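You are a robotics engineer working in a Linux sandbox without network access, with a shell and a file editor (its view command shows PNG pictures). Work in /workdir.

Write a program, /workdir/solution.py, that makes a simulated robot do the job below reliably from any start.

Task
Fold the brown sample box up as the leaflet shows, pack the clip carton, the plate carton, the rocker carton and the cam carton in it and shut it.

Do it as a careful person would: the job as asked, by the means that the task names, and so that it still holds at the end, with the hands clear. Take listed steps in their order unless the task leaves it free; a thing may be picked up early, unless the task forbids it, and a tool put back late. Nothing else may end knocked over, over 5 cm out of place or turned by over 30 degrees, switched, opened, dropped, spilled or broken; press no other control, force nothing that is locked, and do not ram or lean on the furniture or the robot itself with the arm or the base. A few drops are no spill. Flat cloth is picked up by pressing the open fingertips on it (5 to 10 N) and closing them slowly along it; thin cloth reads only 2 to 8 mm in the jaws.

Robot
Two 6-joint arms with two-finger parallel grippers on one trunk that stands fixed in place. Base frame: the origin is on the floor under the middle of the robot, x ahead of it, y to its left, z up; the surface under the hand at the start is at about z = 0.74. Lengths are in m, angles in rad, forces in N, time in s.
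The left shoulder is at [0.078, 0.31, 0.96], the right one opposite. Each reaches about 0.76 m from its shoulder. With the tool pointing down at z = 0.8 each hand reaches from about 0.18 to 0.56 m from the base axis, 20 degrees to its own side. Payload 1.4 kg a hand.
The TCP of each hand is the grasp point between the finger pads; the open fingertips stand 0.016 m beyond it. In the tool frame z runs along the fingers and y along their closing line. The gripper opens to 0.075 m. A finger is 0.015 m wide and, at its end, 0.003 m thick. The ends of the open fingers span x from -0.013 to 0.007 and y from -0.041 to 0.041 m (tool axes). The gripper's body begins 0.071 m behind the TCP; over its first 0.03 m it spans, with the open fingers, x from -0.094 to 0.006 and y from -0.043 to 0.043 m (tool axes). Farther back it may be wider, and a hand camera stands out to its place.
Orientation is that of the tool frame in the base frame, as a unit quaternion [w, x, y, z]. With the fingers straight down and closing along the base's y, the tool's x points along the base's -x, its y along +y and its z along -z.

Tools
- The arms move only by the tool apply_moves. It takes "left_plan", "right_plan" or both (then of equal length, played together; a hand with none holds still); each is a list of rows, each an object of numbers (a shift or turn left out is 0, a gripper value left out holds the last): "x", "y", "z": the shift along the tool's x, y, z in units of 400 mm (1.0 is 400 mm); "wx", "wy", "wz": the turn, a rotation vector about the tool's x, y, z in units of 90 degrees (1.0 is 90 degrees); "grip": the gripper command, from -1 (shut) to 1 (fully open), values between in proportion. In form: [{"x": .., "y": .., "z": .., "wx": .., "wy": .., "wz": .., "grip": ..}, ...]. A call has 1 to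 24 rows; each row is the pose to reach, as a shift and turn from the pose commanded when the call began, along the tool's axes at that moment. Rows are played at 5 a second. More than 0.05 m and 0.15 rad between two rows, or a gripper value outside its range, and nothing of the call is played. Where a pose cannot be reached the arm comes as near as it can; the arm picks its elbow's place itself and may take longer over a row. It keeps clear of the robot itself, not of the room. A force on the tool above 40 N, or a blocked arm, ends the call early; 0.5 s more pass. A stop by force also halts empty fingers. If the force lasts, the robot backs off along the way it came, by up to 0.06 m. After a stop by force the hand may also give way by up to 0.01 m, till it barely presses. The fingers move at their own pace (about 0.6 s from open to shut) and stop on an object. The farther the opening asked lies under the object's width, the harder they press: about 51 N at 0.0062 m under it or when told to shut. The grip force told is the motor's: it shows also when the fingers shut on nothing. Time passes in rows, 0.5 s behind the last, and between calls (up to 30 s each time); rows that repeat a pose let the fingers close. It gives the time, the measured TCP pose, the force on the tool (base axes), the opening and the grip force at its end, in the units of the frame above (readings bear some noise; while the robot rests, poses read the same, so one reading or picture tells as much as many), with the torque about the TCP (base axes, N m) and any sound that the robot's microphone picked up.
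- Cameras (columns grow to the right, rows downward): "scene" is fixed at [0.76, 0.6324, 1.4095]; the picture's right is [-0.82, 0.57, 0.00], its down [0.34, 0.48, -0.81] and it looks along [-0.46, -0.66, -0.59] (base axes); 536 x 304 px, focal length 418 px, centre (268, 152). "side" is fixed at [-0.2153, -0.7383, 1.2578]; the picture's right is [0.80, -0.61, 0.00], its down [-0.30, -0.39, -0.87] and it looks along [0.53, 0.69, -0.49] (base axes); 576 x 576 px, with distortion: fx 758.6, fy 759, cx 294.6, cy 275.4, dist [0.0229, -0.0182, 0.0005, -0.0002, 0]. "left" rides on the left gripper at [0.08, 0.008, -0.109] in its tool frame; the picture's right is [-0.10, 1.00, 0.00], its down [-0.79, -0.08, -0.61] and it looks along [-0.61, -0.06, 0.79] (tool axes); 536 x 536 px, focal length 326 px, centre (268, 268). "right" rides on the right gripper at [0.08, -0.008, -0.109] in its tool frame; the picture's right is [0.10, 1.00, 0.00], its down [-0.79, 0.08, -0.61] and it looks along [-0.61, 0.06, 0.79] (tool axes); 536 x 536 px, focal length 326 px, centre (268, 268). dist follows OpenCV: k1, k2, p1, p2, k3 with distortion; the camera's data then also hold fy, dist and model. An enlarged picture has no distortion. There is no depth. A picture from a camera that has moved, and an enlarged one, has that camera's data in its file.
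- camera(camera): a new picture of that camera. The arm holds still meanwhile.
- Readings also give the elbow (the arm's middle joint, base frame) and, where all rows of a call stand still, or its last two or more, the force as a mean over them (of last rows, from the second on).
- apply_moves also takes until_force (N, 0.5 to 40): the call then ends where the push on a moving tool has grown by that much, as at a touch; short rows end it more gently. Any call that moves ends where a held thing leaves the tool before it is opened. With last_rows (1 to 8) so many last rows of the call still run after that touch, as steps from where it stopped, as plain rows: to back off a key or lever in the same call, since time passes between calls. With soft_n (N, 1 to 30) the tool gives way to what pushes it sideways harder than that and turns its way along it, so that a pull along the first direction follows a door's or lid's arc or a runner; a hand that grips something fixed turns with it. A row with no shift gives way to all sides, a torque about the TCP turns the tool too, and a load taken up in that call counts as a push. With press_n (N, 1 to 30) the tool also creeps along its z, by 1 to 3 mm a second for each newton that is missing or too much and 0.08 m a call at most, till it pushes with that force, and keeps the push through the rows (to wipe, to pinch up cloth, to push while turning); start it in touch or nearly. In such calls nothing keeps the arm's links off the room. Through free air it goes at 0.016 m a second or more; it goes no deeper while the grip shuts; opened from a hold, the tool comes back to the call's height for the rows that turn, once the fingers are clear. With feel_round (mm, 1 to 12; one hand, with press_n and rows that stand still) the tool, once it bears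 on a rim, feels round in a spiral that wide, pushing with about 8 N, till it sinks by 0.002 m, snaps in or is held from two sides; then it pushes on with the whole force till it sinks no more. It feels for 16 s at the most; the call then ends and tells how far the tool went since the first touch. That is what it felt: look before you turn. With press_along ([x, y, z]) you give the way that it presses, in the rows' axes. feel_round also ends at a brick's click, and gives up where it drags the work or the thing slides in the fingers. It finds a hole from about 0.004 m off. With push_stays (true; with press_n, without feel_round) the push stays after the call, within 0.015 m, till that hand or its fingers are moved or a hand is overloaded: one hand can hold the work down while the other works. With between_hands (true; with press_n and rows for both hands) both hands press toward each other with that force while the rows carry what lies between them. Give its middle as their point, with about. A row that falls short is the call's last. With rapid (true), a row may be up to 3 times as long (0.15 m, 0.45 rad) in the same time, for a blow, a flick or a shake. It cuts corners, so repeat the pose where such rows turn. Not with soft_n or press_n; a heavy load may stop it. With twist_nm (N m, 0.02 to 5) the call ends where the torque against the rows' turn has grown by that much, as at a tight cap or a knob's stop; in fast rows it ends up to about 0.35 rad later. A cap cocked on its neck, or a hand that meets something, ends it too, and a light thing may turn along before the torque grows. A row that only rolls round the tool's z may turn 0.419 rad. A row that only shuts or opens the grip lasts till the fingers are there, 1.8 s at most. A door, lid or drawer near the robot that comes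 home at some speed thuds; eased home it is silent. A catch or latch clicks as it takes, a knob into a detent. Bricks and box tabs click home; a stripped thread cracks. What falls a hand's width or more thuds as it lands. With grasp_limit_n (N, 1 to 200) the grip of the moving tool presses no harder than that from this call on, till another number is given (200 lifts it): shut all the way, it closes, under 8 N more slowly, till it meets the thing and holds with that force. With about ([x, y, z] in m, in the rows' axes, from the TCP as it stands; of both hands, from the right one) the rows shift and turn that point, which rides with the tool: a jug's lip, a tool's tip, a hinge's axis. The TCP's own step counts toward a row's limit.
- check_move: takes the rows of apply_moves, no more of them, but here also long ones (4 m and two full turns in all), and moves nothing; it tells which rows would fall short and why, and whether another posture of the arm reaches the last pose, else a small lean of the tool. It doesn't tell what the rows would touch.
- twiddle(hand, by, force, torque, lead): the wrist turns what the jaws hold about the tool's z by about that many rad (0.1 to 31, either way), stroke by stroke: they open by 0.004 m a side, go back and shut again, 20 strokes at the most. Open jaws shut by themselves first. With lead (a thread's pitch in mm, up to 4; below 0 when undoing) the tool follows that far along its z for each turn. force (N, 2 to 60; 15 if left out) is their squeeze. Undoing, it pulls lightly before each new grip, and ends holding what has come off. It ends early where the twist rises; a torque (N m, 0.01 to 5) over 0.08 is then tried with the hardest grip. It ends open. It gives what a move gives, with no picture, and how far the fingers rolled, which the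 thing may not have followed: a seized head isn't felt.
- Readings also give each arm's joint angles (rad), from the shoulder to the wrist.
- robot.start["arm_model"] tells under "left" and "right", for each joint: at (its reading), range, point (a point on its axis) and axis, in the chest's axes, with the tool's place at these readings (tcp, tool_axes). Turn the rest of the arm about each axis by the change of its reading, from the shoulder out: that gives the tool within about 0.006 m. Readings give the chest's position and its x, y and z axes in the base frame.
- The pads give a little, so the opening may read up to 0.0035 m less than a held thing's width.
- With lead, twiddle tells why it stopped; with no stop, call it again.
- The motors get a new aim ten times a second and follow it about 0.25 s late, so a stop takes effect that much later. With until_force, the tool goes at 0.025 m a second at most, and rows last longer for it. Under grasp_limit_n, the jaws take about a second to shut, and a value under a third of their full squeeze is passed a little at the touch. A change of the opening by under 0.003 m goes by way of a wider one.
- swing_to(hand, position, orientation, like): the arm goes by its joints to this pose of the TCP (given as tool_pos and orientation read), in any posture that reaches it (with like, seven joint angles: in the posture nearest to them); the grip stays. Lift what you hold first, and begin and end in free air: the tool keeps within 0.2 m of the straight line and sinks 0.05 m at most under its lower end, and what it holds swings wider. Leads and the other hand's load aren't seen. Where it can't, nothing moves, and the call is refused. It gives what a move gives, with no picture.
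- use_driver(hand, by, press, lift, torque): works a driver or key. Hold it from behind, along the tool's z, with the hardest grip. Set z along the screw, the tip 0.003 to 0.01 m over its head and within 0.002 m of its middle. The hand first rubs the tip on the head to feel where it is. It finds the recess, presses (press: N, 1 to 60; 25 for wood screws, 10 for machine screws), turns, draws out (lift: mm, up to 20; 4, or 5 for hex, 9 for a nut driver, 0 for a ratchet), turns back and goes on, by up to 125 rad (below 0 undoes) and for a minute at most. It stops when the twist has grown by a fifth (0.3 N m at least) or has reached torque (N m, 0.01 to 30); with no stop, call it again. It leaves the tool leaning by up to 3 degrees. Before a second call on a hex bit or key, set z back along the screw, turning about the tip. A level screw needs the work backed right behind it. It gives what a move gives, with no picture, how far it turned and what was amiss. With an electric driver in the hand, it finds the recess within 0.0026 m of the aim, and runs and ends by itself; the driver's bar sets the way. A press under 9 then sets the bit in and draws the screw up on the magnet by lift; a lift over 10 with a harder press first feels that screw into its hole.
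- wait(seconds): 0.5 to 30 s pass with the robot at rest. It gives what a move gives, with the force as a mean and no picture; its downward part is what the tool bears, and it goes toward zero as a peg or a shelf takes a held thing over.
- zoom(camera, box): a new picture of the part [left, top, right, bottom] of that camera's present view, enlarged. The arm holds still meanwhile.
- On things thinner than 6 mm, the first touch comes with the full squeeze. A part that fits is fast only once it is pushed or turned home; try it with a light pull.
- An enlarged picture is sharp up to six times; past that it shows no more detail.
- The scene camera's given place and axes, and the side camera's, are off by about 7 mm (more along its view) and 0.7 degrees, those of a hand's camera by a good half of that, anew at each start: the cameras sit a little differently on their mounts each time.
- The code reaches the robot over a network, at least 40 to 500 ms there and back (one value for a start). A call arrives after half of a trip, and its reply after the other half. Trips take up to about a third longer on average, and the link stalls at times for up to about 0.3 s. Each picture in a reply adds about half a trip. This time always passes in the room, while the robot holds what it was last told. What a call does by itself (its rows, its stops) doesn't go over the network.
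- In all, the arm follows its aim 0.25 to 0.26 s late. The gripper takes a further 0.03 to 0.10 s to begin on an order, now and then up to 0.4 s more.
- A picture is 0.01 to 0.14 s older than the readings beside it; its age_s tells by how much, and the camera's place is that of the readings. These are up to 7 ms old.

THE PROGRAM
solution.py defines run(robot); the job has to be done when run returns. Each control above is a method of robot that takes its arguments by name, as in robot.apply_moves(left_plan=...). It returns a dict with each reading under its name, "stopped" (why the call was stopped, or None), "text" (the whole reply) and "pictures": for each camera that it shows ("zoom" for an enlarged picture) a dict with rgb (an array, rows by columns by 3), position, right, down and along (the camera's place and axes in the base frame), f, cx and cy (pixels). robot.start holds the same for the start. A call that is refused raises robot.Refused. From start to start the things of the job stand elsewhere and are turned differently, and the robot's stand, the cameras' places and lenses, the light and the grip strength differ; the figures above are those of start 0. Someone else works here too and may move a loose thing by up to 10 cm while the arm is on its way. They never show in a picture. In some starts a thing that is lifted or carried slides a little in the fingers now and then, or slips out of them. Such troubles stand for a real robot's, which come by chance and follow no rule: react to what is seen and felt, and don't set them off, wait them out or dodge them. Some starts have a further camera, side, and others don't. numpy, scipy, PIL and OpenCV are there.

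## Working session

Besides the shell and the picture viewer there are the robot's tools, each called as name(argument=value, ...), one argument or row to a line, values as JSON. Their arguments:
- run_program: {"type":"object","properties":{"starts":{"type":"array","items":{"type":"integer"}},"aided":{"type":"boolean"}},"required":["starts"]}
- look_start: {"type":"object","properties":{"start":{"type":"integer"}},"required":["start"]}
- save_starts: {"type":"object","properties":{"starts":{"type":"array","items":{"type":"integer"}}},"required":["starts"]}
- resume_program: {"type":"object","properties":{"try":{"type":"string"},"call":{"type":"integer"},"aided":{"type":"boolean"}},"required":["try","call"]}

Start 0 reads:
time: 0.0
left_tool_pos: [0.3516, 0.4867, 0.954]
left_orientation: [0.001, -0.002, 1.0, 0.006]
left_contact_force: [-0.4, 0.2, -0.7]
left_wrist_torque: [-0.01, -0.01, -0.02]
left_opening: 0.075
left_gripper_force: 0.1
left_joint angles: [-0.504, 0.429, 0.0, 1.403, 1.3, 1.581, -0.501]
left_elbow: [0.1741, 0.363, 1.2001]
right_tool_pos: [0.2876, -0.1688, 1.0116]
right_orientation: [0.0, -0.001, 1.0, 0.003]
right_contact_force: [-0.5, 0.2, 0.0]
right_wrist_torque: [0.01, 0.0, 0.02]
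right_opening: 0.075
right_gripper_force: 0.1
right_joint angles: [0.449, 0.115, 0.0, 1.578, 1.445, 1.566, 0.445]
right_elbow: [0.1051, -0.278, 1.222]
chest position: [0.0, 0.0001, 0.9601]
chest axes: [[1.0, 0.0, 0.0], [0.0, 1.0, 0.0], [0.0, 0.0, 1.0]]
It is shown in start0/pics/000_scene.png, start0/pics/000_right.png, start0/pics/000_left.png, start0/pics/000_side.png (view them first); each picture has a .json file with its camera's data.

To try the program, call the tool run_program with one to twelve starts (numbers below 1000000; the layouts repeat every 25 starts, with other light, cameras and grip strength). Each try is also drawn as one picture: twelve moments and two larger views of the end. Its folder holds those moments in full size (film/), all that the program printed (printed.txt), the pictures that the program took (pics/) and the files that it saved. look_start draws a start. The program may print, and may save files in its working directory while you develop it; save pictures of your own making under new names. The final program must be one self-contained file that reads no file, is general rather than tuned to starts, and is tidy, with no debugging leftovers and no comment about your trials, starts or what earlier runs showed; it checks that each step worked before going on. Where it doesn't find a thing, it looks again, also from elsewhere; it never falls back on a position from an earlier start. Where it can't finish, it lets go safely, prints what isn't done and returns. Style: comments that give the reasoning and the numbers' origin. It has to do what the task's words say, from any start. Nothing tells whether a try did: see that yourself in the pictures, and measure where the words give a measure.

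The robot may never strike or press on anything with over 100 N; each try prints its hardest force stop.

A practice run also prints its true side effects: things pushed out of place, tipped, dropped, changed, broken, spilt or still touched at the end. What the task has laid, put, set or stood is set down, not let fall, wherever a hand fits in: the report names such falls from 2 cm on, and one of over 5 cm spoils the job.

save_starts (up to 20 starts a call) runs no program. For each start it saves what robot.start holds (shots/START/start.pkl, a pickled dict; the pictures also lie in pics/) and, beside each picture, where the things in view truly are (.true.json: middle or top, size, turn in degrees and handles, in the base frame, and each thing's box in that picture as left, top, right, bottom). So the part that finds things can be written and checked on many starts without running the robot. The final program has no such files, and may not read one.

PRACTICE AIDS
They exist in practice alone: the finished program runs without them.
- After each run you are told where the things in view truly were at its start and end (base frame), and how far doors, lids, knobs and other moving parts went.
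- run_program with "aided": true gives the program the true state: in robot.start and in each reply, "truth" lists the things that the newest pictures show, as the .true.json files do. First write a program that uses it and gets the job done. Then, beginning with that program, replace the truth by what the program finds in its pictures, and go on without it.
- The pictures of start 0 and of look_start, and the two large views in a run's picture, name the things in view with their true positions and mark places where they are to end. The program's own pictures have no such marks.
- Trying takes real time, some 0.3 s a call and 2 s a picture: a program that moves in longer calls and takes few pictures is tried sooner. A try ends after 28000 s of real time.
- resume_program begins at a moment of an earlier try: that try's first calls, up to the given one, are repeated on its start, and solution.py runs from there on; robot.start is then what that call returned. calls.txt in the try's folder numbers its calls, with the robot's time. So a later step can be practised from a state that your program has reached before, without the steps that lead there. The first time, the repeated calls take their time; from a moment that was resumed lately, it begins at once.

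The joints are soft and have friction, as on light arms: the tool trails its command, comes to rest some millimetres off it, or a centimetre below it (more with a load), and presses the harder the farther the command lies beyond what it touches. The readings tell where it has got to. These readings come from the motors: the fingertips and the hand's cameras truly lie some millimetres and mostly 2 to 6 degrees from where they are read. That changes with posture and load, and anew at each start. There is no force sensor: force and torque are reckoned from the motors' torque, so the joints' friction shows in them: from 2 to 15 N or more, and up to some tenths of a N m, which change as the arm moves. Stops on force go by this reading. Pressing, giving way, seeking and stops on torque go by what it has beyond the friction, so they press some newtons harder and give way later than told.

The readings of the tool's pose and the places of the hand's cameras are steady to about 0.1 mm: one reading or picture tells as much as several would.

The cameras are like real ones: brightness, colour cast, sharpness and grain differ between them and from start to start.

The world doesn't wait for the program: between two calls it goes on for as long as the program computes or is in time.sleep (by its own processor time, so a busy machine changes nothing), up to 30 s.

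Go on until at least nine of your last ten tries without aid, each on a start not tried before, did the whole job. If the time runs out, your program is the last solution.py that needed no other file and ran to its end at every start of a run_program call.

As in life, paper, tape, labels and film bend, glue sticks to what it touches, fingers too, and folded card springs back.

```bash
cd /workdir; ls -laR . | head -60; nproc; free -g; python3 -c "import numpy, scipy, cv2, PIL; print(numpy.__version__, scipy.__version__, cv2.__version__, PIL.__version__)"; python3 --version
```

```text
.:
total 16
drwxr-xr-x  4 agent agent 4096 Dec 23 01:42 .
drwxr-xr-x 22 root  root  4096 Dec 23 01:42 ..
drwxr-xr-x  2 agent agent 4096 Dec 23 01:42 pics
drwxr-xr-x  3 agent agent 4096 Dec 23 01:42 start0

./pics:
total 8
drwxr-xr-x 2 agent agent 4096 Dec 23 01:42 .
drwxr-xr-x 4 agent agent 4096 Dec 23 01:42 ..

./start0:
total 12
drwxr-xr-x 3 agent agent 4096 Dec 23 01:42 .
drwxr-xr-x 4 agent agent 4096 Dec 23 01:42 ..
drwxr-xr-x 2 agent agent 4096 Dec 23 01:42 pics

./start0/pics:
total 1544
drwxr-xr-x 2 agent agent   4096 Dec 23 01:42 .
drwxr-xr-x 3 agent agent   4096 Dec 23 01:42 ..
-rw-r--r-- 1 agent agent    196 Jan  1  1970 000_left.json
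-rw-r--r-- 1 agent agent 437900 Jan  1  1970 000_left.png
-rw-r--r-- 1 agent agent    197 Jan  1  1970 000_right.json
-rw-r--r-- 1 agent agent 452172 Jan  1  1970 000_right.png
-rw-r--r-- 1 agent agent    195 Jan  1  1970 000_scene.json
-rw-r--r-- 1 agent agent 236562 Jan  1  1970 000_scene.png
-rw-r--r-- 1 agent agent    276 Jan  1  1970 000_side.json
-rw-r--r-- 1 agent agent 423376 Jan  1  1970 000_side.png
2
               total        used        free      shared  buff/cache   available
Mem:               3           0           3           0           0           3
Swap:              0           0           0
2.3.5 1.16.1 4.12.0 12.3.0
Python 3.13.15
```

View /workdir/start0/pics/000_scene.png

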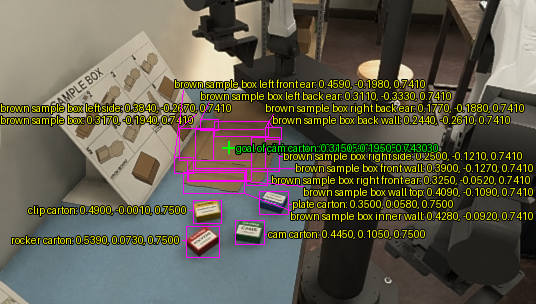

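View /workdir/start0/pics/000_right.png

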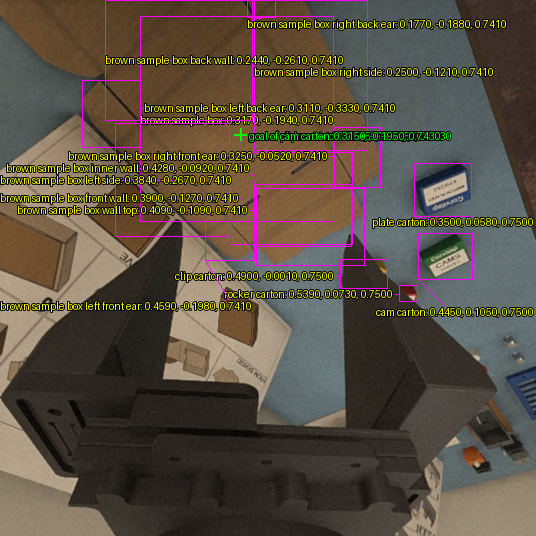

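View /workdir/start0/pics/000_left.png

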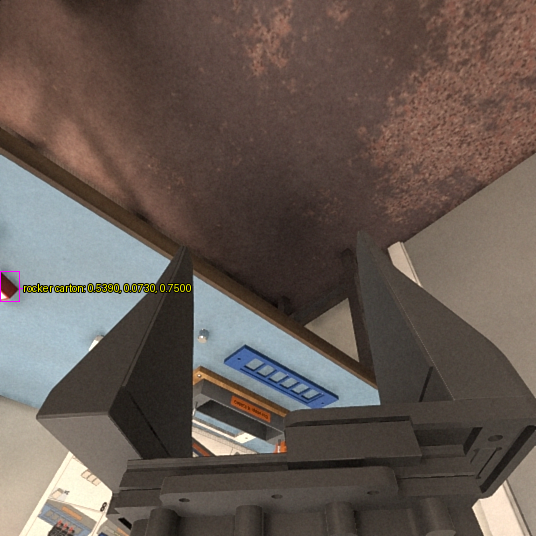

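View /workdir/start0/pics/000_side.png

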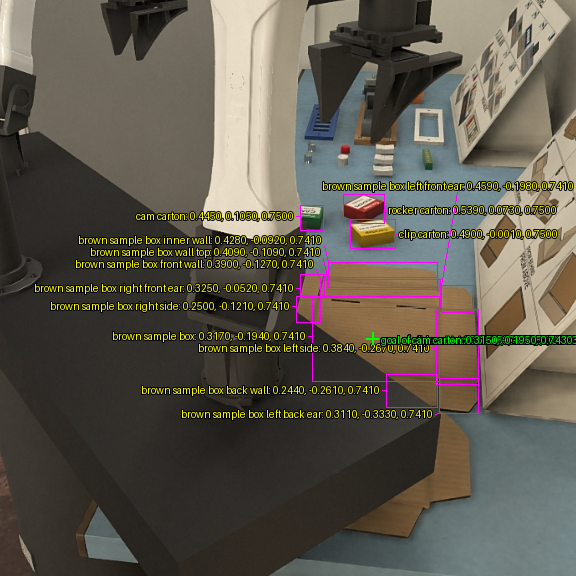

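save_starts(
  starts=[0,1,2,3,4,5,6,7,8,9,10,11,12],
)

```text
shots/0: start.pkl, pics/000_scene.true.json, pics/000_right.true.json, pics/000_left.true.json, pics/000_side.true.json
shots/1: start.pkl, pics/000_scene.true.json, pics/000_right.true.json, pics/000_left.true.json, pics/000_side.true.json
shots/2: start.pkl, pics/000_scene.true.json, pics/000_right.true.json, pics/000_left.true.json, pics/000_side.true.json
shots/3: start.pkl, pics/000_scene.true.json, pics/000_right.true.json, pics/000_left.true.json, pics/000_side.true.json
shots/4: start.pkl, pics/000_scene.true.json, pics/000_right.true.json, pics/000_left.true.json, pics/000_side.true.json
shots/5: start.pkl, pics/000_scene.true.json, pics/000_right.true.json, pics/000_left.true.json, pics/000_side.true.json
shots/6: start.pkl, pics/000_scene.true.json, pics/000_right.true.json, pics/000_left.true.json, pics/000_side.true.json
shots/7: start.pkl, pics/000_scene.true.json, pics/000_right.true.json, pics/000_left.true.json, pics/000_side.true.json
shots/8: start.pkl, pics/000_scene.true.json, pics/000_right.true.json, pics/000_left.true.json, pics/000_side.true.json
shots/9: start.pkl, pics/000_scene.true.json, pics/000_right.true.json, pics/000_left.true.json, pics/000_side.true.json
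shots/10: start.pkl, pics/000_scene.true.json, pics/000_right.true.json, pics/000_left.true.json, pics/000_side.true.json
shots/11: start.pkl, pics/000_scene.true.json, pics/000_right.true.json, pics/000_left.true.json, pics/000_side.true.json
shots/12: start.pkl, pics/000_scene.true.json, pics/000_right.true.json, pics/000_left.true.json, pics/000_side.true.json
```

```bash
cd /workdir; cat start0/pics/*.json
```

```text
{"position": [0.2725, 0.493, 1.0639], "right": [0.093, 0.9956, 0.0131], "down": [0.7854, -0.0814, 0.6137], "along": [0.6119, -0.0469, -0.7895], "f": 326.3, "cx": 268.0, "cy": 268.0, "age_s": 0.05}{"position": [0.2072, -0.1771, 1.1217], "right": [-0.1012, 0.9948, 0.005], "down": [0.7859, 0.0768, 0.6137], "along": [0.6101, 0.066, -0.7896], "f": 326.3, "cx": 268.0, "cy": 268.0, "age_s": 0.036}{"position": [0.76, 0.6324, 1.4095], "right": [-0.8202, 0.5721, 0.0], "down": [0.3368, 0.4828, -0.8083], "along": [-0.4625, -0.663, -0.5887], "f": 417.6, "cx": 268.0, "cy": 152.0, "age_s": 0.072}{"position": [-0.2153, -0.7383, 1.2578], "right": [0.7956, -0.6058, 0.0], "down": [-0.2987, -0.3922, -0.87], "along": [0.5271, 0.6922, -0.493], "f": 758.6, "cx": 294.6, "cy": 275.4, "fy": 759.0, "dist": [0.0229, -0.0182, 0.0005, -0.0002, 0], "model": "radial", "age_s": 0.054}
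```

save_starts(
  starts=[13,14,15,16,17,18,19,20,21,22,23,24],
)

```text
shots/13: start.pkl, pics/000_scene.true.json, pics/000_right.true.json, pics/000_left.true.json, pics/000_side.true.json
shots/14: start.pkl, pics/000_scene.true.json, pics/000_right.true.json, pics/000_left.true.json, pics/000_side.true.json
shots/15: start.pkl, pics/000_scene.true.json, pics/000_right.true.json, pics/000_left.true.json, pics/000_side.true.json
shots/16: start.pkl, pics/000_scene.true.json, pics/000_right.true.json, pics/000_left.true.json, pics/000_side.true.json
shots/17: start.pkl, pics/000_scene.true.json, pics/000_right.true.json, pics/000_left.true.json, pics/000_side.true.json
shots/18: start.pkl, pics/000_scene.true.json, pics/000_right.true.json, pics/000_left.true.json, pics/000_side.true.json
shots/19: start.pkl, pics/000_scene.true.json, pics/000_right.true.json, pics/000_left.true.json, pics/000_side.true.json
shots/20: start.pkl, pics/000_scene.true.json, pics/000_right.true.json, pics/000_left.true.json, pics/000_side.true.json
shots/21: start.pkl, pics/000_scene.true.json, pics/000_right.true.json, pics/000_left.true.json, pics/000_side.true.json
shots/22: start.pkl, pics/000_scene.true.json, pics/000_right.true.json, pics/000_left.true.json, pics/000_side.true.json
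shots/23: start.pkl, pics/000_scene.true.json, pics/000_right.true.json, pics/000_left.true.json, pics/000_side.true.json
shots/24: start.pkl, pics/000_scene.true.json, pics/000_right.true.json, pics/000_left.true.json, pics/000_side.true.json
```

```bash
cd /workdir; ls shots/0 shots/0/pics; python3 -c "
import json,pickle
d=json.load(open('shots/0/pics/000_scene.true.json'))
print(type(d))
for t in (d if isinstance(d,list) else d.items()): print(t)
s=pickle.load(open('shots/0/start.pkl','rb'))
for k,v in s.items():
    if k!='pictures': print(k,':',v)
for k,v in s['pictures'].items(): print(k,{a:(b if a!='rgb' else b.shape) for a,b in v.items()})
"
```

```text
shots/0:
pics
start.pkl

shots/0/pics:
000_left.json
000_left.png
000_left.true.json
000_right.json
000_right.png
000_right.true.json
000_scene.json
000_scene.png
000_scene.true.json
000_side.json
000_side.png
000_side.true.json
<class 'dict'>
('time_s', 0.0)
('things', [{'name': 'brown sample box', 'centre': [0.317, -0.194, 0.741], 'size': [0.153, 0.153, 0.003], 'yaw': 133.0, 'tilt': 0, 'foot_top_z': [0.74, 0.743], 'box': [195, 129, 265, 168]}, {'name': 'clip carton', 'centre': [0.49, -0.001, 0.75], 'size': [0.054, 0.042, 0.02], 'yaw': 163.0, 'tilt': 0, 'foot_top_z': [0.74, 0.76], 'box': [193, 200, 221, 223]}, {'name': 'brown sample box inside', 'top': [0.315, -0.195, 0.743], 'size': [0.126, 0.116], 'yaw': 133.0}, {'name': 'plate carton', 'centre': [0.35, 0.058, 0.75], 'size': [0.054, 0.042, 0.02], 'yaw': -57.0, 'tilt': 0, 'foot_top_z': [0.74, 0.76], 'box': [259, 191, 288, 214]}, {'name': 'rocker carton', 'centre': [0.539, 0.073, 0.75], 'size': [0.054, 0.042, 0.02], 'yaw': -168.0, 'tilt': 0, 'foot_top_z': [0.74, 0.76], 'box': [186, 226, 219, 257]}, {'name': 'cam carton', 'centre': [0.445, 0.105, 0.75], 'size':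 [0.054, 0.042, 0.02], 'yaw': 134.0, 'tilt': 0, 'foot_top_z': [0.74, 0.76], 'box': [235, 220, 264, 244]}, {'name': 'brown sample box right side', 'centre': [0.25, -0.121, 0.741], 'moves': 'turns', 'axis': [0.74, 0.68, 0.0], 'pivot': [0.265, -0.138, 0.741], 'now': 0.0, 'shut_open': [90.0, 0.0], 'box': [251, 137, 279, 171]}, {'name': 'brown sample box back wall', 'centre': [0.244, -0.261, 0.741], 'moves': 'turns', 'axis': [-0.68, 0.74, 0.0], 'pivot': [0.26, -0.246, 0.741], 'now': -0.0, 'shut_open': [90.0, 0.0], 'box': [214, 121, 268, 136]}, {'name': 'brown sample box front wall', 'centre': [0.39, -0.127, 0.741], 'moves': 'turns', 'axis': [0.68, -0.74, 0.0], 'pivot': [0.373, -0.142, 0.741], 'now': -0.0, 'shut_open': [90.0, 0.0], 'box': [187, 160, 251, 180]}, {'name': 'brown sample box right back ear', 'centre': [0.177, -0.188, 0.741], 'handles': [[0.166, -0.204, 0.741]], 'moves': 'turns', 'axis': [-0.68, 0.74, 0.0], 'pivot': [0.195, -0.17, 0.741], 'now': 0.0, 'shut_open': [90.0, 0.0], 'box': [265, 127, 281, 139]}, {'name': 'brown sample box right front ear', 'centre': [0.325, -0.052, 0.741], 'handles': [[0.344, -0.04, 0.741]], 'moves': 'turns', 'axis': [0.68, -0.74, 0.0], 'pivot': [0.303, -0.071, 0.741], 'now': -0.0, 'shut_open': [90.0, 0.0], 'box': [246, 168, 267, 185]}, {'name': 'brown sample box wall top', 'centre': [0.409, -0.109, 0.741], 'moves': 'turns', 'axis': [0.68, -0.74, 0.0], 'pivot': [0.406, -0.112, 0.741], 'now': -0.0, 'shut_open': [90.0, 0.0], 'box': [188, 170, 245, 181]}, {'name': 'brown sample box left side', 'centre': [0.384, -0.267, 0.741], 'moves': 'turns', 'axis': [-0.74, -0.68, 0.0], 'pivot': [0.368, -0.25, 0.741], 'now': 0.0, 'shut_open': [90.0, 0.0], 'box': [179, 128, 213, 160]}, {'name': 'brown sample box inner wall', 'centre': [0.428, -0.092, 0.741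], 'handles': [[0.438, -0.082, 0.741]], 'moves': 'turns', 'axis': [0.68, -0.74, 0.0], 'pivot': [0.411, -0.107, 0.741], 'now': 0.0, 'shut_open': [90.0, 0.0], 'box': [183, 172, 244, 193]}, {'name': 'brown sample box left back ear', 'centre': [0.311, -0.333, 0.741], 'handles': [[0.291, -0.34, 0.741]], 'moves': 'turns', 'axis': [-0.68, 0.74, 0.0], 'pivot': [0.33, -0.317, 0.741], 'now': 0.0, 'shut_open': [90.0, 0.0], 'box': [200, 119, 218, 130]}, {'name': 'brown sample box left front ear', 'centre': [0.459, -0.198, 0.741], 'handles': [[0.469, -0.176, 0.741]], 'moves': 'turns', 'axis': [0.68, -0.74, 0.0], 'pivot': [0.438, -0.218, 0.741], 'now': -0.0, 'shut_open': [90.0, 0.0], 'box': [174, 157, 193, 173]}])
stopped : None
text : time: 0.0
left_tool_pos: [0.3516, 0.4867, 0.954]
left_orientation: [0.001, -0.002, 1.0, 0.006]
left_contact_force: [-0.4, 0.2, -0.7]
left_wrist_torque: [-0.01, -0.01, -0.02]
left_opening: 0.075
left_gripper_force: 0.1
left_joint angles: [-0.504, 0.429, 0.0, 1.403, 1.3, 1.581, -0.501]
left_elbow: [0.1741, 0.363, 1.2001]
right_tool_pos: [0.2876, -0.1688, 1.0116]
right_orientation: [0.0, -0.001, 1.0, 0.003]
right_contact_force: [-0.5, 0.2, 0.0]
right_wrist_torque: [0.01, 0.0, 0.02]
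right_opening: 0.075
right_gripper_force: 0.1
right_joint angles: [0.449, 0.115, 0.0, 1.578, 1.445, 1.566, 0.445]
right_elbow: [0.1051, -0.278, 1.222]
chest position: [0.0, 0.0001, 0.9601]
chest axes: [[1.0, 0.0, 0.0], [0.0, 1.0, 0.0], [0.0, 0.0, 1.0]]
time : 0.0
left_tool_pos : [0.3516, 0.4867, 0.954]
left_orientation : [0.001, -0.002, 1.0, 0.006]
left_contact_force : [-0.4, 0.2, -0.7]
left_wrist_torque : [-0.01, -0.01, -0.02]
left_opening : 0.075
left_gripper_force : 0.1
left_joint angles : [-0.504, 0.429, 0.0, 1.403, 1.3, 1.581, -0.501]
left_elbow : [0.1741, 0.363, 1.2001]
right_tool_pos : [0.2876, -0.1688, 1.0116]
right_orientation : [0.0, -0.001, 1.0, 0.003]
right_contact_force : [-0.5, 0.2, 0.0]
right_wrist_torque : [0.01, 0.0, 0.02]
right_opening : 0.075
right_gripper_force : 0.1
right_joint angles : [0.449, 0.115, 0.0, 1.578, 1.445, 1.566, 0.445]
right_elbow : [0.1051, -0.278, 1.222]
chest position : [0.0, 0.0001, 0.9601]
chest axes : [[1.0, 0.0, 0.0], [0.0, 1.0, 0.0], [0.0, 0.0, 1.0]]
arm_model : {'left': {'at': [-0.50405, 0.42987, 0.0, 1.40359, 1.29975, 1.58092, -0.50143], 'range': [[-2.58309, 3.01942], [-1.53589, 2.05949], [0.0, 0.0], [0.03491, 3.05433], [-1.53589, 1.53589], [0.03491, 3.10669], [-2.05949, 2.05949]], 'point': [[0.06, 0.3, -0.0409], [0.0775, 0.3096, 0.0], [0.0775, 0.3096, 0.0], [0.1739, 0.3628, 0.24], [0.3947, 0.4846, 0.2343], [0.4298, 0.504, 0.1606], [0.3953, 0.4854, 0.125]], 'axis': [[0.0, 0.0, -1.0], [-0.483, 0.8756, 0.0], [0.0, 0.0, 0.0], [-0.483, 0.8756, 0.0], [-0.483, 0.8756, 0.0], [0.8756, 0.483, 0.0083], [-0.0024, -0.0128, 0.9999]], 'slides': [False, False, False, False, False, False, False], 'tcp': [0.3516, 0.4869, -0.0061], 'tool_axes': [[-1.0, -0.0028, -0.0024], [-0.0028, 0.9999, 0.0128], [0.0024, 0.0128, -0.9999]]}, 'right': {'at': [0.44768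, 0.11554, 0.0, 1.57725, 1.44583, 1.56608, 0.44576], 'range': [[-2.58309, 3.01942], [-1.53589, 2.05949], [0.0, 0.0], [0.03491, 3.05433], [-1.53589, 1.53589], [0.03491, 3.10669], [-2.05949, 2.05949]], 'point': [[0.06, -0.3, -0.0409], [0.078, -0.2913, 0.0], [0.078, -0.2913, 0.0], [0.1055, -0.2781, 0.2622], [0.3313, -0.1697, 0.292], [0.3671, -0.1525, 0.2181], [0.3315, -0.1694, 0.1827]], 'axis': [[0.0, 0.0, 1.0], [-0.4329, 0.9015, 0.0], [0.0, 0.0, 0.0], [-0.4329, 0.9015, 0.0], [-0.4329, 0.9015, 0.0], [-0.9015, -0.4329, -0.003], [0.0007, 0.0055, -1.0]], 'slides': [False, False, False, False, False, False, False], 'tcp': [0.2876, -0.1688, 0.0516], 'tool_axes': [[-1.0, -0.0019, -0.0007], [-0.0019, 1.0, 0.0055], [0.0007, 0.0055, -1.0]]}}
scene {'position': array([0.76  , 0.6324, 1.4095]), 'right': array([-0.8202,  0.5721,  0.    ]), 'down': array([ 0.3368,  0.4828, -0.8083]), 'along': array([-0.4625, -0.663 , -0.5887]), 'f': 417.6, 'cx': 268.0, 'cy': 152.0, 'age_s': 0.072, 'rgb': (304, 536, 3)}
right {'position': array([ 0.2072, -0.1771,  1.1217]), 'right': array([-0.1012,  0.9948,  0.005 ]), 'down': array([0.7859, 0.0768, 0.6137]), 'along': array([ 0.6101,  0.066 , -0.7896]), 'f': 326.3, 'cx': 268.0, 'cy': 268.0, 'age_s': 0.036, 'rgb': (536, 536, 3)}
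left {'position': array([0.2725, 0.493 , 1.0639]), 'right': array([0.093 , 0.9956, 0.0131]), 'down': array([ 0.7854, -0.0814,  0.6137]), 'along': array([ 0.6119, -0.0469, -0.7895]), 'f': 326.3, 'cx': 268.0, 'cy': 268.0, 'age_s': 0.05, 'rgb': (536, 536, 3)}
side {'position': array([-0.2153, -0.7383,  1.2578]), 'right': array([ 0.7956, -0.6058,  0.    ]), 'down': array([-0.2987, -0.3922, -0.87  ]), 'along': array([ 0.5271,  0.6922, -0.493 ]), 'f': 758.6, 'cx': 294.6, 'cy': 275.4, 'fy': 759.0, 'dist': array([ 0.0229, -0.0182,  0.0005, -0.0002,  0.    ]), 'model': 'radial', 'age_s': 0.054, 'rgb': (576, 576, 3)}
```

```bash
cd /workdir; mkdir -p v; cat > t0.py <<'E'
import json,pickle,glob,numpy as np,cv2
ims=[];ims2=[];ims3=[]
for s in range(25):
    st=pickle.load(open(f'shots/{s}/start.pkl','rb'))
    T={}
    for f in glob.glob(f'shots/{s}/pics/*.true.json'):
        for t in json.load(open(f))['things']: T[t['name']]=t
    b=T.get('brown sample box')
    print(s,list(st['pictures']),b and (b['centre'],b['size'],b['yaw']),T.get('brown sample box inside',{}).get('size'),st['left_tool_pos'],st['right_tool_pos'],st['chest position'],st['pictures']['scene']['position'],st['pictures']['scene']['f'])
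    print('    ',[(n.split()[0],t['centre'],t['size'],t['yaw']) for n,t in T.items() if 'carton' in n],[n for n in T if 'carton' not in n and 'brown' not in n])
    im=st['pictures']['scene']['rgb'][...,::-1].copy(); im=cv2.resize(im,(536,304)); cv2.putText(im,str(s),(5,20),0,.7,(0,255,255),2); ims.append(im)
    im=st['pictures']['right']['rgb'][...,::-1].copy(); im=cv2.resize(im,(360,360)); cv2.putText(im,str(s),(5,20),0,.7,(0,255,255),2); ims2.append(im)
    im=st['pictures']['left']['rgb'][...,::-1].copy(); im=cv2.resize(im,(360,360)); cv2.putText(im,str(s),(5,20),0,.7,(0,255,255),2); ims3.append(im)
ims+= [ims[0]*0]*2
cv2.imwrite('v/scenesA.png',np.vstack([np.hstack(ims[i:i+3]) for i in range(0,12,3)]))
cv2.imwrite('v/scenesB.png',np.vstack([np.hstack(ims[i:i+3]) for i in range(12,27,3)]))
cv2.imwrite('v/rights.png',np.vstack([np.hstack(ims2[i:i+5]) for i in range(0,25,5)]))
cv2.imwrite('v/lefts.png',np.vstack([np.hstack(ims3[i:i+5]) for i in range(0,25,5)]))
E
python3 t0.py
```

```text
0 ['scene', 'right', 'left', 'side'] ([0.317, -0.194, 0.741], [0.153, 0.153, 0.003], 133.0) [0.126, 0.116] [0.3516, 0.4867, 0.954] [0.2876, -0.1688, 1.0116] [0.0, 0.0001, 0.9601] [0.76   0.6324 1.4095] 417.6
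     [('clip', [0.49, -0.001, 0.75], [0.054, 0.042, 0.02], 163.0), ('plate', [0.35, 0.058, 0.75], [0.054, 0.042, 0.02], -57.0), ('rocker', [0.539, 0.073, 0.75], [0.054, 0.042, 0.02], -168.0), ('cam', [0.445, 0.105, 0.75], [0.054, 0.042, 0.02], 134.0)] []
1 ['scene', 'right', 'left', 'side'] ([0.363, -0.128, 0.741], [0.153, 0.153, 0.003], 132.0) [0.126, 0.116] [0.3053, 0.1348, 1.0051] [0.3122, -0.1175, 0.9518] [-0.0, -0.0, 0.9599] [0.8827 0.1364 1.5301] 359.1
     [('clip', [0.607, 0.066, 0.75], [0.054, 0.042, 0.02], 123.0), ('plate', [0.458, 0.108, 0.75], [0.054, 0.042, 0.02], -107.0), ('rocker', [0.611, -0.043, 0.75], [0.054, 0.042, 0.02], 123.0), ('cam', [0.587, 0.16, 0.75], [0.054, 0.042, 0.02], -11.0)] []
2 ['scene', 'right', 'left', 'side'] ([0.364, -0.184, 0.741], [0.153, 0.153, 0.003], 180.0) [0.126, 0.116] [0.3298, 0.5268, 0.9506] [0.309, -0.1243, 0.9518] [0.0001, -0.0001, 0.9599] [0.681  0.7939 1.4523] 398.0
     [('clip', [0.63, 0.226, 0.75], [0.054, 0.042, 0.02], 122.0), ('plate', [0.537, 0.124, 0.75], [0.054, 0.042, 0.02], -75.0), ('rocker', [0.395, 0.051, 0.75], [0.054, 0.042, 0.02], -22.0), ('cam', [0.465, 0.154, 0.75], [0.054, 0.042, 0.02], -69.0)] ['module grid', 'cap nut', 'back box', 'lamp lens']
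3 ['scene', 'right', 'left', 'side'] ([0.295, -0.117, 0.741], [0.153, 0.153, 0.003], 119.0) [0.126, 0.116] [0.3022, 0.1428, 1.0159] [0.3535, -0.1747, 0.9516] [-0.0001, -0.0, 0.9599] [0.6826 0.2335 1.6101] 392.3
     [('clip', [0.612, -0.006, 0.75], [0.054, 0.042, 0.02], 136.0), ('plate', [0.389, 0.11, 0.75], [0.054, 0.042, 0.02], -55.0), ('rocker', [0.489, 0.144, 0.75], [0.054, 0.042, 0.02], 148.0), ('cam', [0.522, 0.076, 0.75], [0.054, 0.042, 0.02], 50.0)] ['leaflet']
4 ['scene', 'right', 'left', 'side'] ([0.409, -0.086, 0.741], [0.153, 0.153, 0.003], 156.0) [0.126, 0.116] [0.2573, 0.0932, 1.0198] [0.2975, -0.1526, 1.0103] [-0.0001, -0.0, 0.9601] [0.5676 0.5024 1.5631] 335.3
     [('clip', [0.741, -0.04, 0.75], [0.054, 0.042, 0.02], 171.0), ('plate', [0.606, 0.015, 0.75], [0.054, 0.042, 0.02], 131.0), ('rocker', [0.612, -0.086, 0.75], [0.054, 0.042, 0.02], -23.0), ('cam', [0.654, 0.162, 0.75], [0.054, 0.042, 0.02], -26.0)] []
5 ['scene', 'right', 'left', 'side'] ([0.428, -0.076, 0.741], [0.153, 0.153, 0.003], 110.0) [0.126, 0.116] [0.2752, 0.1891, 1.0258] [0.3231, -0.0856, 0.951] [-0.0, -0.0001, 0.96] [0.5054 0.6776 1.4675] 408.7
     [('clip', [0.644, 0.016, 0.75], [0.054, 0.042, 0.02], -5.0), ('plate', [0.539, 0.096, 0.75], [0.054, 0.042, 0.02], -9.0), ('rocker', [0.707, 0.223, 0.75], [0.054, 0.042, 0.02], 46.0), ('cam', [0.605, 0.178, 0.75], [0.054, 0.042, 0.02], -88.0)] []
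6 ['scene', 'right', 'left', 'side'] ([0.474, -0.226, 0.741], [0.153, 0.153, 0.003], 176.0) [0.126, 0.116] [0.3502, 0.4956, 0.9512] [0.3545, -0.1723, 0.9512] [0.0001, 0.0001, 0.9599] [ 0.0674 -0.5189  1.7037] 324.3
     [('clip', [0.486, 0.207, 0.75], [0.054, 0.042, 0.02], -140.0), ('plate', [0.382, 0.039, 0.75], [0.054, 0.042, 0.02], 161.0), ('rocker', [0.537, 0.082, 0.75], [0.054, 0.042, 0.02], 108.0), ('cam', [0.512, 0.0, 0.75], [0.054, 0.042, 0.02], -116.0)] ['cap nut', 'module grid', 'lamp lens', 'back box']
7 ['scene', 'right', 'left', 'side'] ([0.391, -0.185, 0.741], [0.153, 0.153, 0.003], 169.0) [0.126, 0.116] [0.2721, 0.4538, 1.0145] [0.2874, -0.1698, 1.0207] [-0.0001, -0.0, 0.9599] [0.1921 0.5826 1.6422] 417.6
     [('clip', [0.47, 0.06, 0.75], [0.054, 0.042, 0.02], 67.0), ('plate', [0.387, 0.057, 0.75], [0.054, 0.042, 0.02], 42.0), ('rocker', [0.602, 0.137, 0.75], [0.054, 0.042, 0.02], -176.0), ('cam', [0.457, 0.147, 0.75], [0.054, 0.042, 0.02], -68.0)] ['cap nut', 'module grid', 'lamp lens']
8 ['scene', 'right', 'left', 'side'] ([0.444, -0.187, 0.741], [0.153, 0.153, 0.003], 164.0) [0.126, 0.116] [0.355, 0.1763, 0.9516] [0.3012, -0.1422, 1.0178] [0.0001, 0.0, 0.9602] [-0.2282 -1.003   1.5665] 417.6
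     [('clip', [0.335, 0.229, 0.75], [0.054, 0.042, 0.02], -11.0), ('plate', [0.541, 0.131, 0.75], [0.054, 0.042, 0.02], 107.0), ('rocker', [0.372, 0.135, 0.75], [0.054, 0.042, 0.02], 18.0), ('cam', [0.5, 0.032, 0.75], [0.054, 0.042, 0.02], -20.0)] ['cap nut', 'dimmer knob', 'rocker', 'lamp lens']
9 ['scene', 'right', 'left', 'side'] ([0.518, -0.032, 0.742], [0.153, 0.153, 0.003], 128.0) [0.126, 0.116] [0.3472, 0.2494, 0.9511] [0.3227, -0.0856, 0.9512] [-0.0, -0.0002, 0.9601] [0.584  0.5272 1.6262] 319.8
     [('clip', [0.496, 0.16, 0.75], [0.054, 0.042, 0.02], -147.0), ('plate', [0.698, 0.14, 0.75], [0.054, 0.042, 0.02], 147.0), ('rocker', [0.583, 0.202, 0.75], [0.054, 0.042, 0.02], 82.0), ('cam', [0.646, 0.255, 0.75], [0.054, 0.042, 0.02], -18.0)] []
10 ['scene', 'right', 'left', 'side'] ([0.292, -0.084, 0.741], [0.153, 0.153, 0.003], 133.0) [0.126, 0.116] [0.26, 0.4654, 0.988] [0.311, -0.1186, 0.9514] [0.0, -0.0001, 0.96] [0.687  0.72   1.3645] 417.6
     [('clip', [0.547, 0.169, 0.75], [0.054, 0.042, 0.02], -62.0), ('plate', [0.689, 0.069, 0.75], [0.054, 0.042, 0.02], -47.0), ('rocker', [0.417, 0.129, 0.75], [0.054, 0.042, 0.02], -44.0), ('cam', [0.523, -0.07, 0.75], [0.054, 0.042, 0.02], -24.0)] []
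11 ['scene', 'right', 'left', 'side'] ([0.326, -0.135, 0.741], [0.153, 0.153, 0.003], 179.0) [0.126, 0.116] [0.3573, 0.2548, 0.951] [0.2673, -0.0551, 0.9511] [0.0001, -0.0001, 0.96] [-0.0088 -0.6413  1.4574] 310.7
     [('clip', [0.424, 0.205, 0.75], [0.054, 0.042, 0.02], -6.0), ('plate', [0.568, 0.138, 0.75], [0.054, 0.042, 0.02], 155.0), ('rocker', [0.296, 0.133, 0.75], [0.054, 0.042, 0.02], -175.0), ('cam', [0.393, 0.101, 0.75], [0.054, 0.042, 0.02], -72.0)] ['rocker', 'dimmer knob', 'lamp lens']
12 ['scene', 'right', 'left', 'side'] ([0.263, 0.242, 0.741], [0.153, 0.153, 0.003], 180.0) [0.126, 0.116] [0.2584, 0.2978, 0.9717] [0.2682, 0.052, 0.9508] [0.0001, 0.0001, 0.9602] [0.5125 1.2143 1.63  ] 417.6
     [('clip', [0.426, 0.407, 0.75], [0.054, 0.042, 0.02], 130.0), ('plate', [0.455, 0.228, 0.75], [0.054, 0.042, 0.02], 55.0), ('rocker', [0.545, 0.504, 0.75], [0.054, 0.042, 0.02], -163.0), ('cam', [0.289, 0.506, 0.75], [0.054, 0.042, 0.02], -24.0)] []
13 ['scene', 'right', 'left', 'side'] ([0.391, -0.2, 0.741], [0.153, 0.153, 0.003], -177.0) [0.126, 0.116] [0.3597, 0.1615, 0.9514] [0.3187, -0.1008, 0.9517] [-0.0001, -0.0, 0.9601] [ 0.7023 -0.6589  1.5034] 308.9
     [('clip', [0.417, 0.218, 0.75], [0.054, 0.042, 0.02], -76.0), ('plate', [0.458, 0.067, 0.75], [0.054, 0.042, 0.02], 16.0), ('rocker', [0.572, 0.124, 0.75], [0.054, 0.042, 0.02], -51.0), ('cam', [0.33, 0.174, 0.75], [0.054, 0.042, 0.02], -157.0)] ['cap nut', 'dimmer knob']
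14 ['scene', 'right', 'left', 'side'] ([0.347, -0.128, 0.741], [0.153, 0.153, 0.003], 142.0) [0.126, 0.116] [0.3145, 0.5373, 0.951] [0.3596, -0.1635, 0.9514] [-0.0001, -0.0001, 0.9599] [0.7989 0.9931 1.6151] 417.6
     [('clip', [0.693, 0.122, 0.75], [0.054, 0.042, 0.02], -35.0), ('plate', [0.598, 0.25, 0.75], [0.054, 0.042, 0.02], 102.0), ('rocker', [0.634, -0.027, 0.75], [0.054, 0.042, 0.02], -162.0), ('cam', [0.454, 0.073, 0.75], [0.054, 0.042, 0.02], -49.0)] ['leaflet']
15 ['scene', 'right', 'left', 'side'] ([0.287, -0.12, 0.741], [0.153, 0.153, 0.003], 123.0) [0.126, 0.116] [0.2732, 0.4457, 0.9921] [0.2982, -0.1506, 0.9844] [0.0, -0.0, 0.9601] [0.6676 0.6567 1.3773] 402.3
     [('clip', [0.455, 0.035, 0.75], [0.054, 0.042, 0.02], 109.0), ('plate', [0.548, 0.073, 0.75], [0.054, 0.042, 0.02], 143.0), ('rocker', [0.631, 0.092, 0.75], [0.054, 0.042, 0.02], -37.0), ('cam', [0.56, -0.068, 0.75], [0.054, 0.042, 0.02], 140.0)] []
16 ['scene', 'right', 'left', 'side'] ([0.306, -0.087, 0.741], [0.153, 0.153, 0.003], 120.0) [0.126, 0.116] [0.3394, 0.1995, 0.9515] [0.3135, -0.1128, 0.9514] [0.0, -0.0001, 0.9599] [0.9066 0.4153 1.4128] 336.2
     [('clip', [0.566, 0.257, 0.75], [0.054, 0.042, 0.02], 39.0), ('plate', [0.496, 0.146, 0.75], [0.054, 0.042, 0.02], 88.0), ('rocker', [0.654, -0.031, 0.75], [0.054, 0.042, 0.02], 163.0), ('cam', [0.387, 0.129, 0.75], [0.054, 0.042, 0.02], 162.0)] []
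17 ['scene', 'right', 'left', 'side'] ([0.362, -0.13, 0.741], [0.153, 0.153, 0.003], 109.0) [0.126, 0.116] [0.258, 0.087, 1.0128] [0.2878, -0.1693, 1.0172] [-0.0, 0.0002, 0.9599] [0.6549 0.6083 1.3867] 417.6
     [('clip', [0.672, -0.092, 0.75], [0.054, 0.042, 0.02], 47.0), ('plate', [0.589, -0.076, 0.75], [0.054, 0.042, 0.02], 131.0), ('rocker', [0.701, 0.075, 0.75], [0.054, 0.042, 0.02], -40.0), ('cam', [0.6, 0.084, 0.75], [0.054, 0.042, 0.02], 87.0)] []
18 ['scene', 'right', 'left', 'side'] ([0.269, -0.16, 0.741], [0.153, 0.153, 0.003], 107.0) [0.126, 0.116] [0.3123, 0.1225, 0.9776] [0.308, -0.126, 0.9837] [-0.0, 0.0001, 0.96] [1.0727 0.5252 1.6017] 417.6
     [('clip', [0.497, 0.141, 0.75], [0.054, 0.042, 0.02], -170.0), ('plate', [0.576, 0.069, 0.75], [0.054, 0.042, 0.02], 51.0), ('rocker', [0.381, 0.095, 0.75], [0.054, 0.042, 0.02], -169.0), ('cam', [0.457, -0.018, 0.75], [0.054, 0.042, 0.02], 41.0)] ['leaflet']
19 ['scene', 'right', 'left', 'side'] ([0.29, -0.101, 0.741], [0.153, 0.153, 0.003], 121.0) [0.126, 0.116] [0.2427, 0.4832, 0.9766] [0.319, -0.0989, 0.9516] [0.0001, 0.0001, 0.9601] [0.486  0.7644 1.3912] 406.7
     [('clip', [0.6, 0.234, 0.75], [0.054, 0.042, 0.02], 161.0), ('plate', [0.503, 0.085, 0.75], [0.054, 0.042, 0.02], 7.0), ('rocker', [0.567, 0.145, 0.75], [0.054, 0.042, 0.02], 55.0), ('cam', [0.437, 0.171, 0.75], [0.054, 0.042, 0.02], 115.0)] []
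20 ['scene', 'right', 'left', 'side'] ([0.289, -0.036, 0.741], [0.153, 0.153, 0.003], 135.0) [0.126, 0.116] [0.2954, 0.1559, 0.9726] [0.3169, -0.1006, 0.9514] [-0.0, -0.0, 0.96] [1.1942 0.3966 1.6783] 417.6
     [('clip', [0.666, 0.061, 0.75], [0.054, 0.042, 0.02], -11.0), ('plate', [0.533, 0.108, 0.75], [0.054, 0.042, 0.02], -151.0), ('rocker', [0.631, 0.185, 0.75], [0.054, 0.042, 0.02], 161.0), ('cam', [0.449, 0.168, 0.75], [0.054, 0.042, 0.02], 164.0)] []
21 ['scene', 'right', 'left', 'side'] ([0.385, -0.226, 0.741], [0.153, 0.153, 0.003], -164.0) [0.126, 0.116] [0.3225, 0.0916, 0.9516] [0.296, -0.1541, 1.0021] [-0.0, 0.0001, 0.9599] [-0.0469 -0.9807  1.6714] 417.6
     [('clip', [0.357, 0.204, 0.75], [0.054, 0.042, 0.02], 143.0), ('plate', [0.367, 0.078, 0.75], [0.054, 0.042, 0.02], 55.0), ('rocker', [0.68, 0.02, 0.75], [0.054, 0.042, 0.02], -153.0), ('cam', [0.472, 0.021, 0.75], [0.054, 0.042, 0.02], 135.0)] ['cap nut']
22 ['scene', 'right', 'left', 'side'] ([0.259, -0.196, 0.741], [0.153, 0.153, 0.003], 143.0) [0.126, 0.116] [0.2777, 0.4401, 0.9749] [0.3305, -0.2162, 0.9522] [-0.0002, 0.0, 0.96] [0.3767 0.8411 1.8262] 417.6
     [('clip', [0.58, 0.009, 0.75], [0.054, 0.042, 0.02], 39.0), ('plate', [0.534, 0.145, 0.75], [0.054, 0.042, 0.02], 163.0), ('rocker', [0.461, 0.028, 0.75], [0.054, 0.042, 0.02], -7.0), ('cam', [0.389, 0.122, 0.75], [0.054, 0.042, 0.02], 11.0)] ['leaflet']
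23 ['scene', 'right', 'left', 'side'] ([0.364, -0.167, 0.741], [0.153, 0.153, 0.003], 155.0) [0.126, 0.116] [0.338, 0.2065, 0.9504] [0.3218, -0.0883, 0.9518] [-0.0001, -0.0001, 0.9602] [-0.4567 -1.1691  1.8649] 417.6
     [('clip', [0.591, 0.183, 0.75], [0.054, 0.042, 0.02], -170.0), ('plate', [0.33, 0.151, 0.75], [0.054, 0.042, 0.02], -35.0), ('rocker', [0.426, 0.077, 0.75], [0.054, 0.042, 0.02], 82.0), ('cam', [0.351, 0.243, 0.75], [0.054, 0.042, 0.02], -81.0)] ['rocker']
24 ['scene', 'right', 'left', 'side'] ([0.372, -0.164, 0.741], [0.153, 0.153, 0.003], 174.0) [0.126, 0.116] [0.3091, 0.13, 0.9719] [0.2617, -0.08, 0.987] [-0.0, 0.0001, 0.9601] [ 0.1105 -1.0974  1.6433] 417.6
     [('clip', [0.495, 0.19, 0.75], [0.054, 0.042, 0.02], 84.0), ('plate', [0.369, 0.141, 0.75], [0.054, 0.042, 0.02], -153.0), ('rocker', [0.473, 0.052, 0.75], [0.054, 0.042, 0.02], -147.0), ('cam', [0.272, 0.045, 0.75], [0.054, 0.042, 0.02], -78.0)] ['rocker']
```

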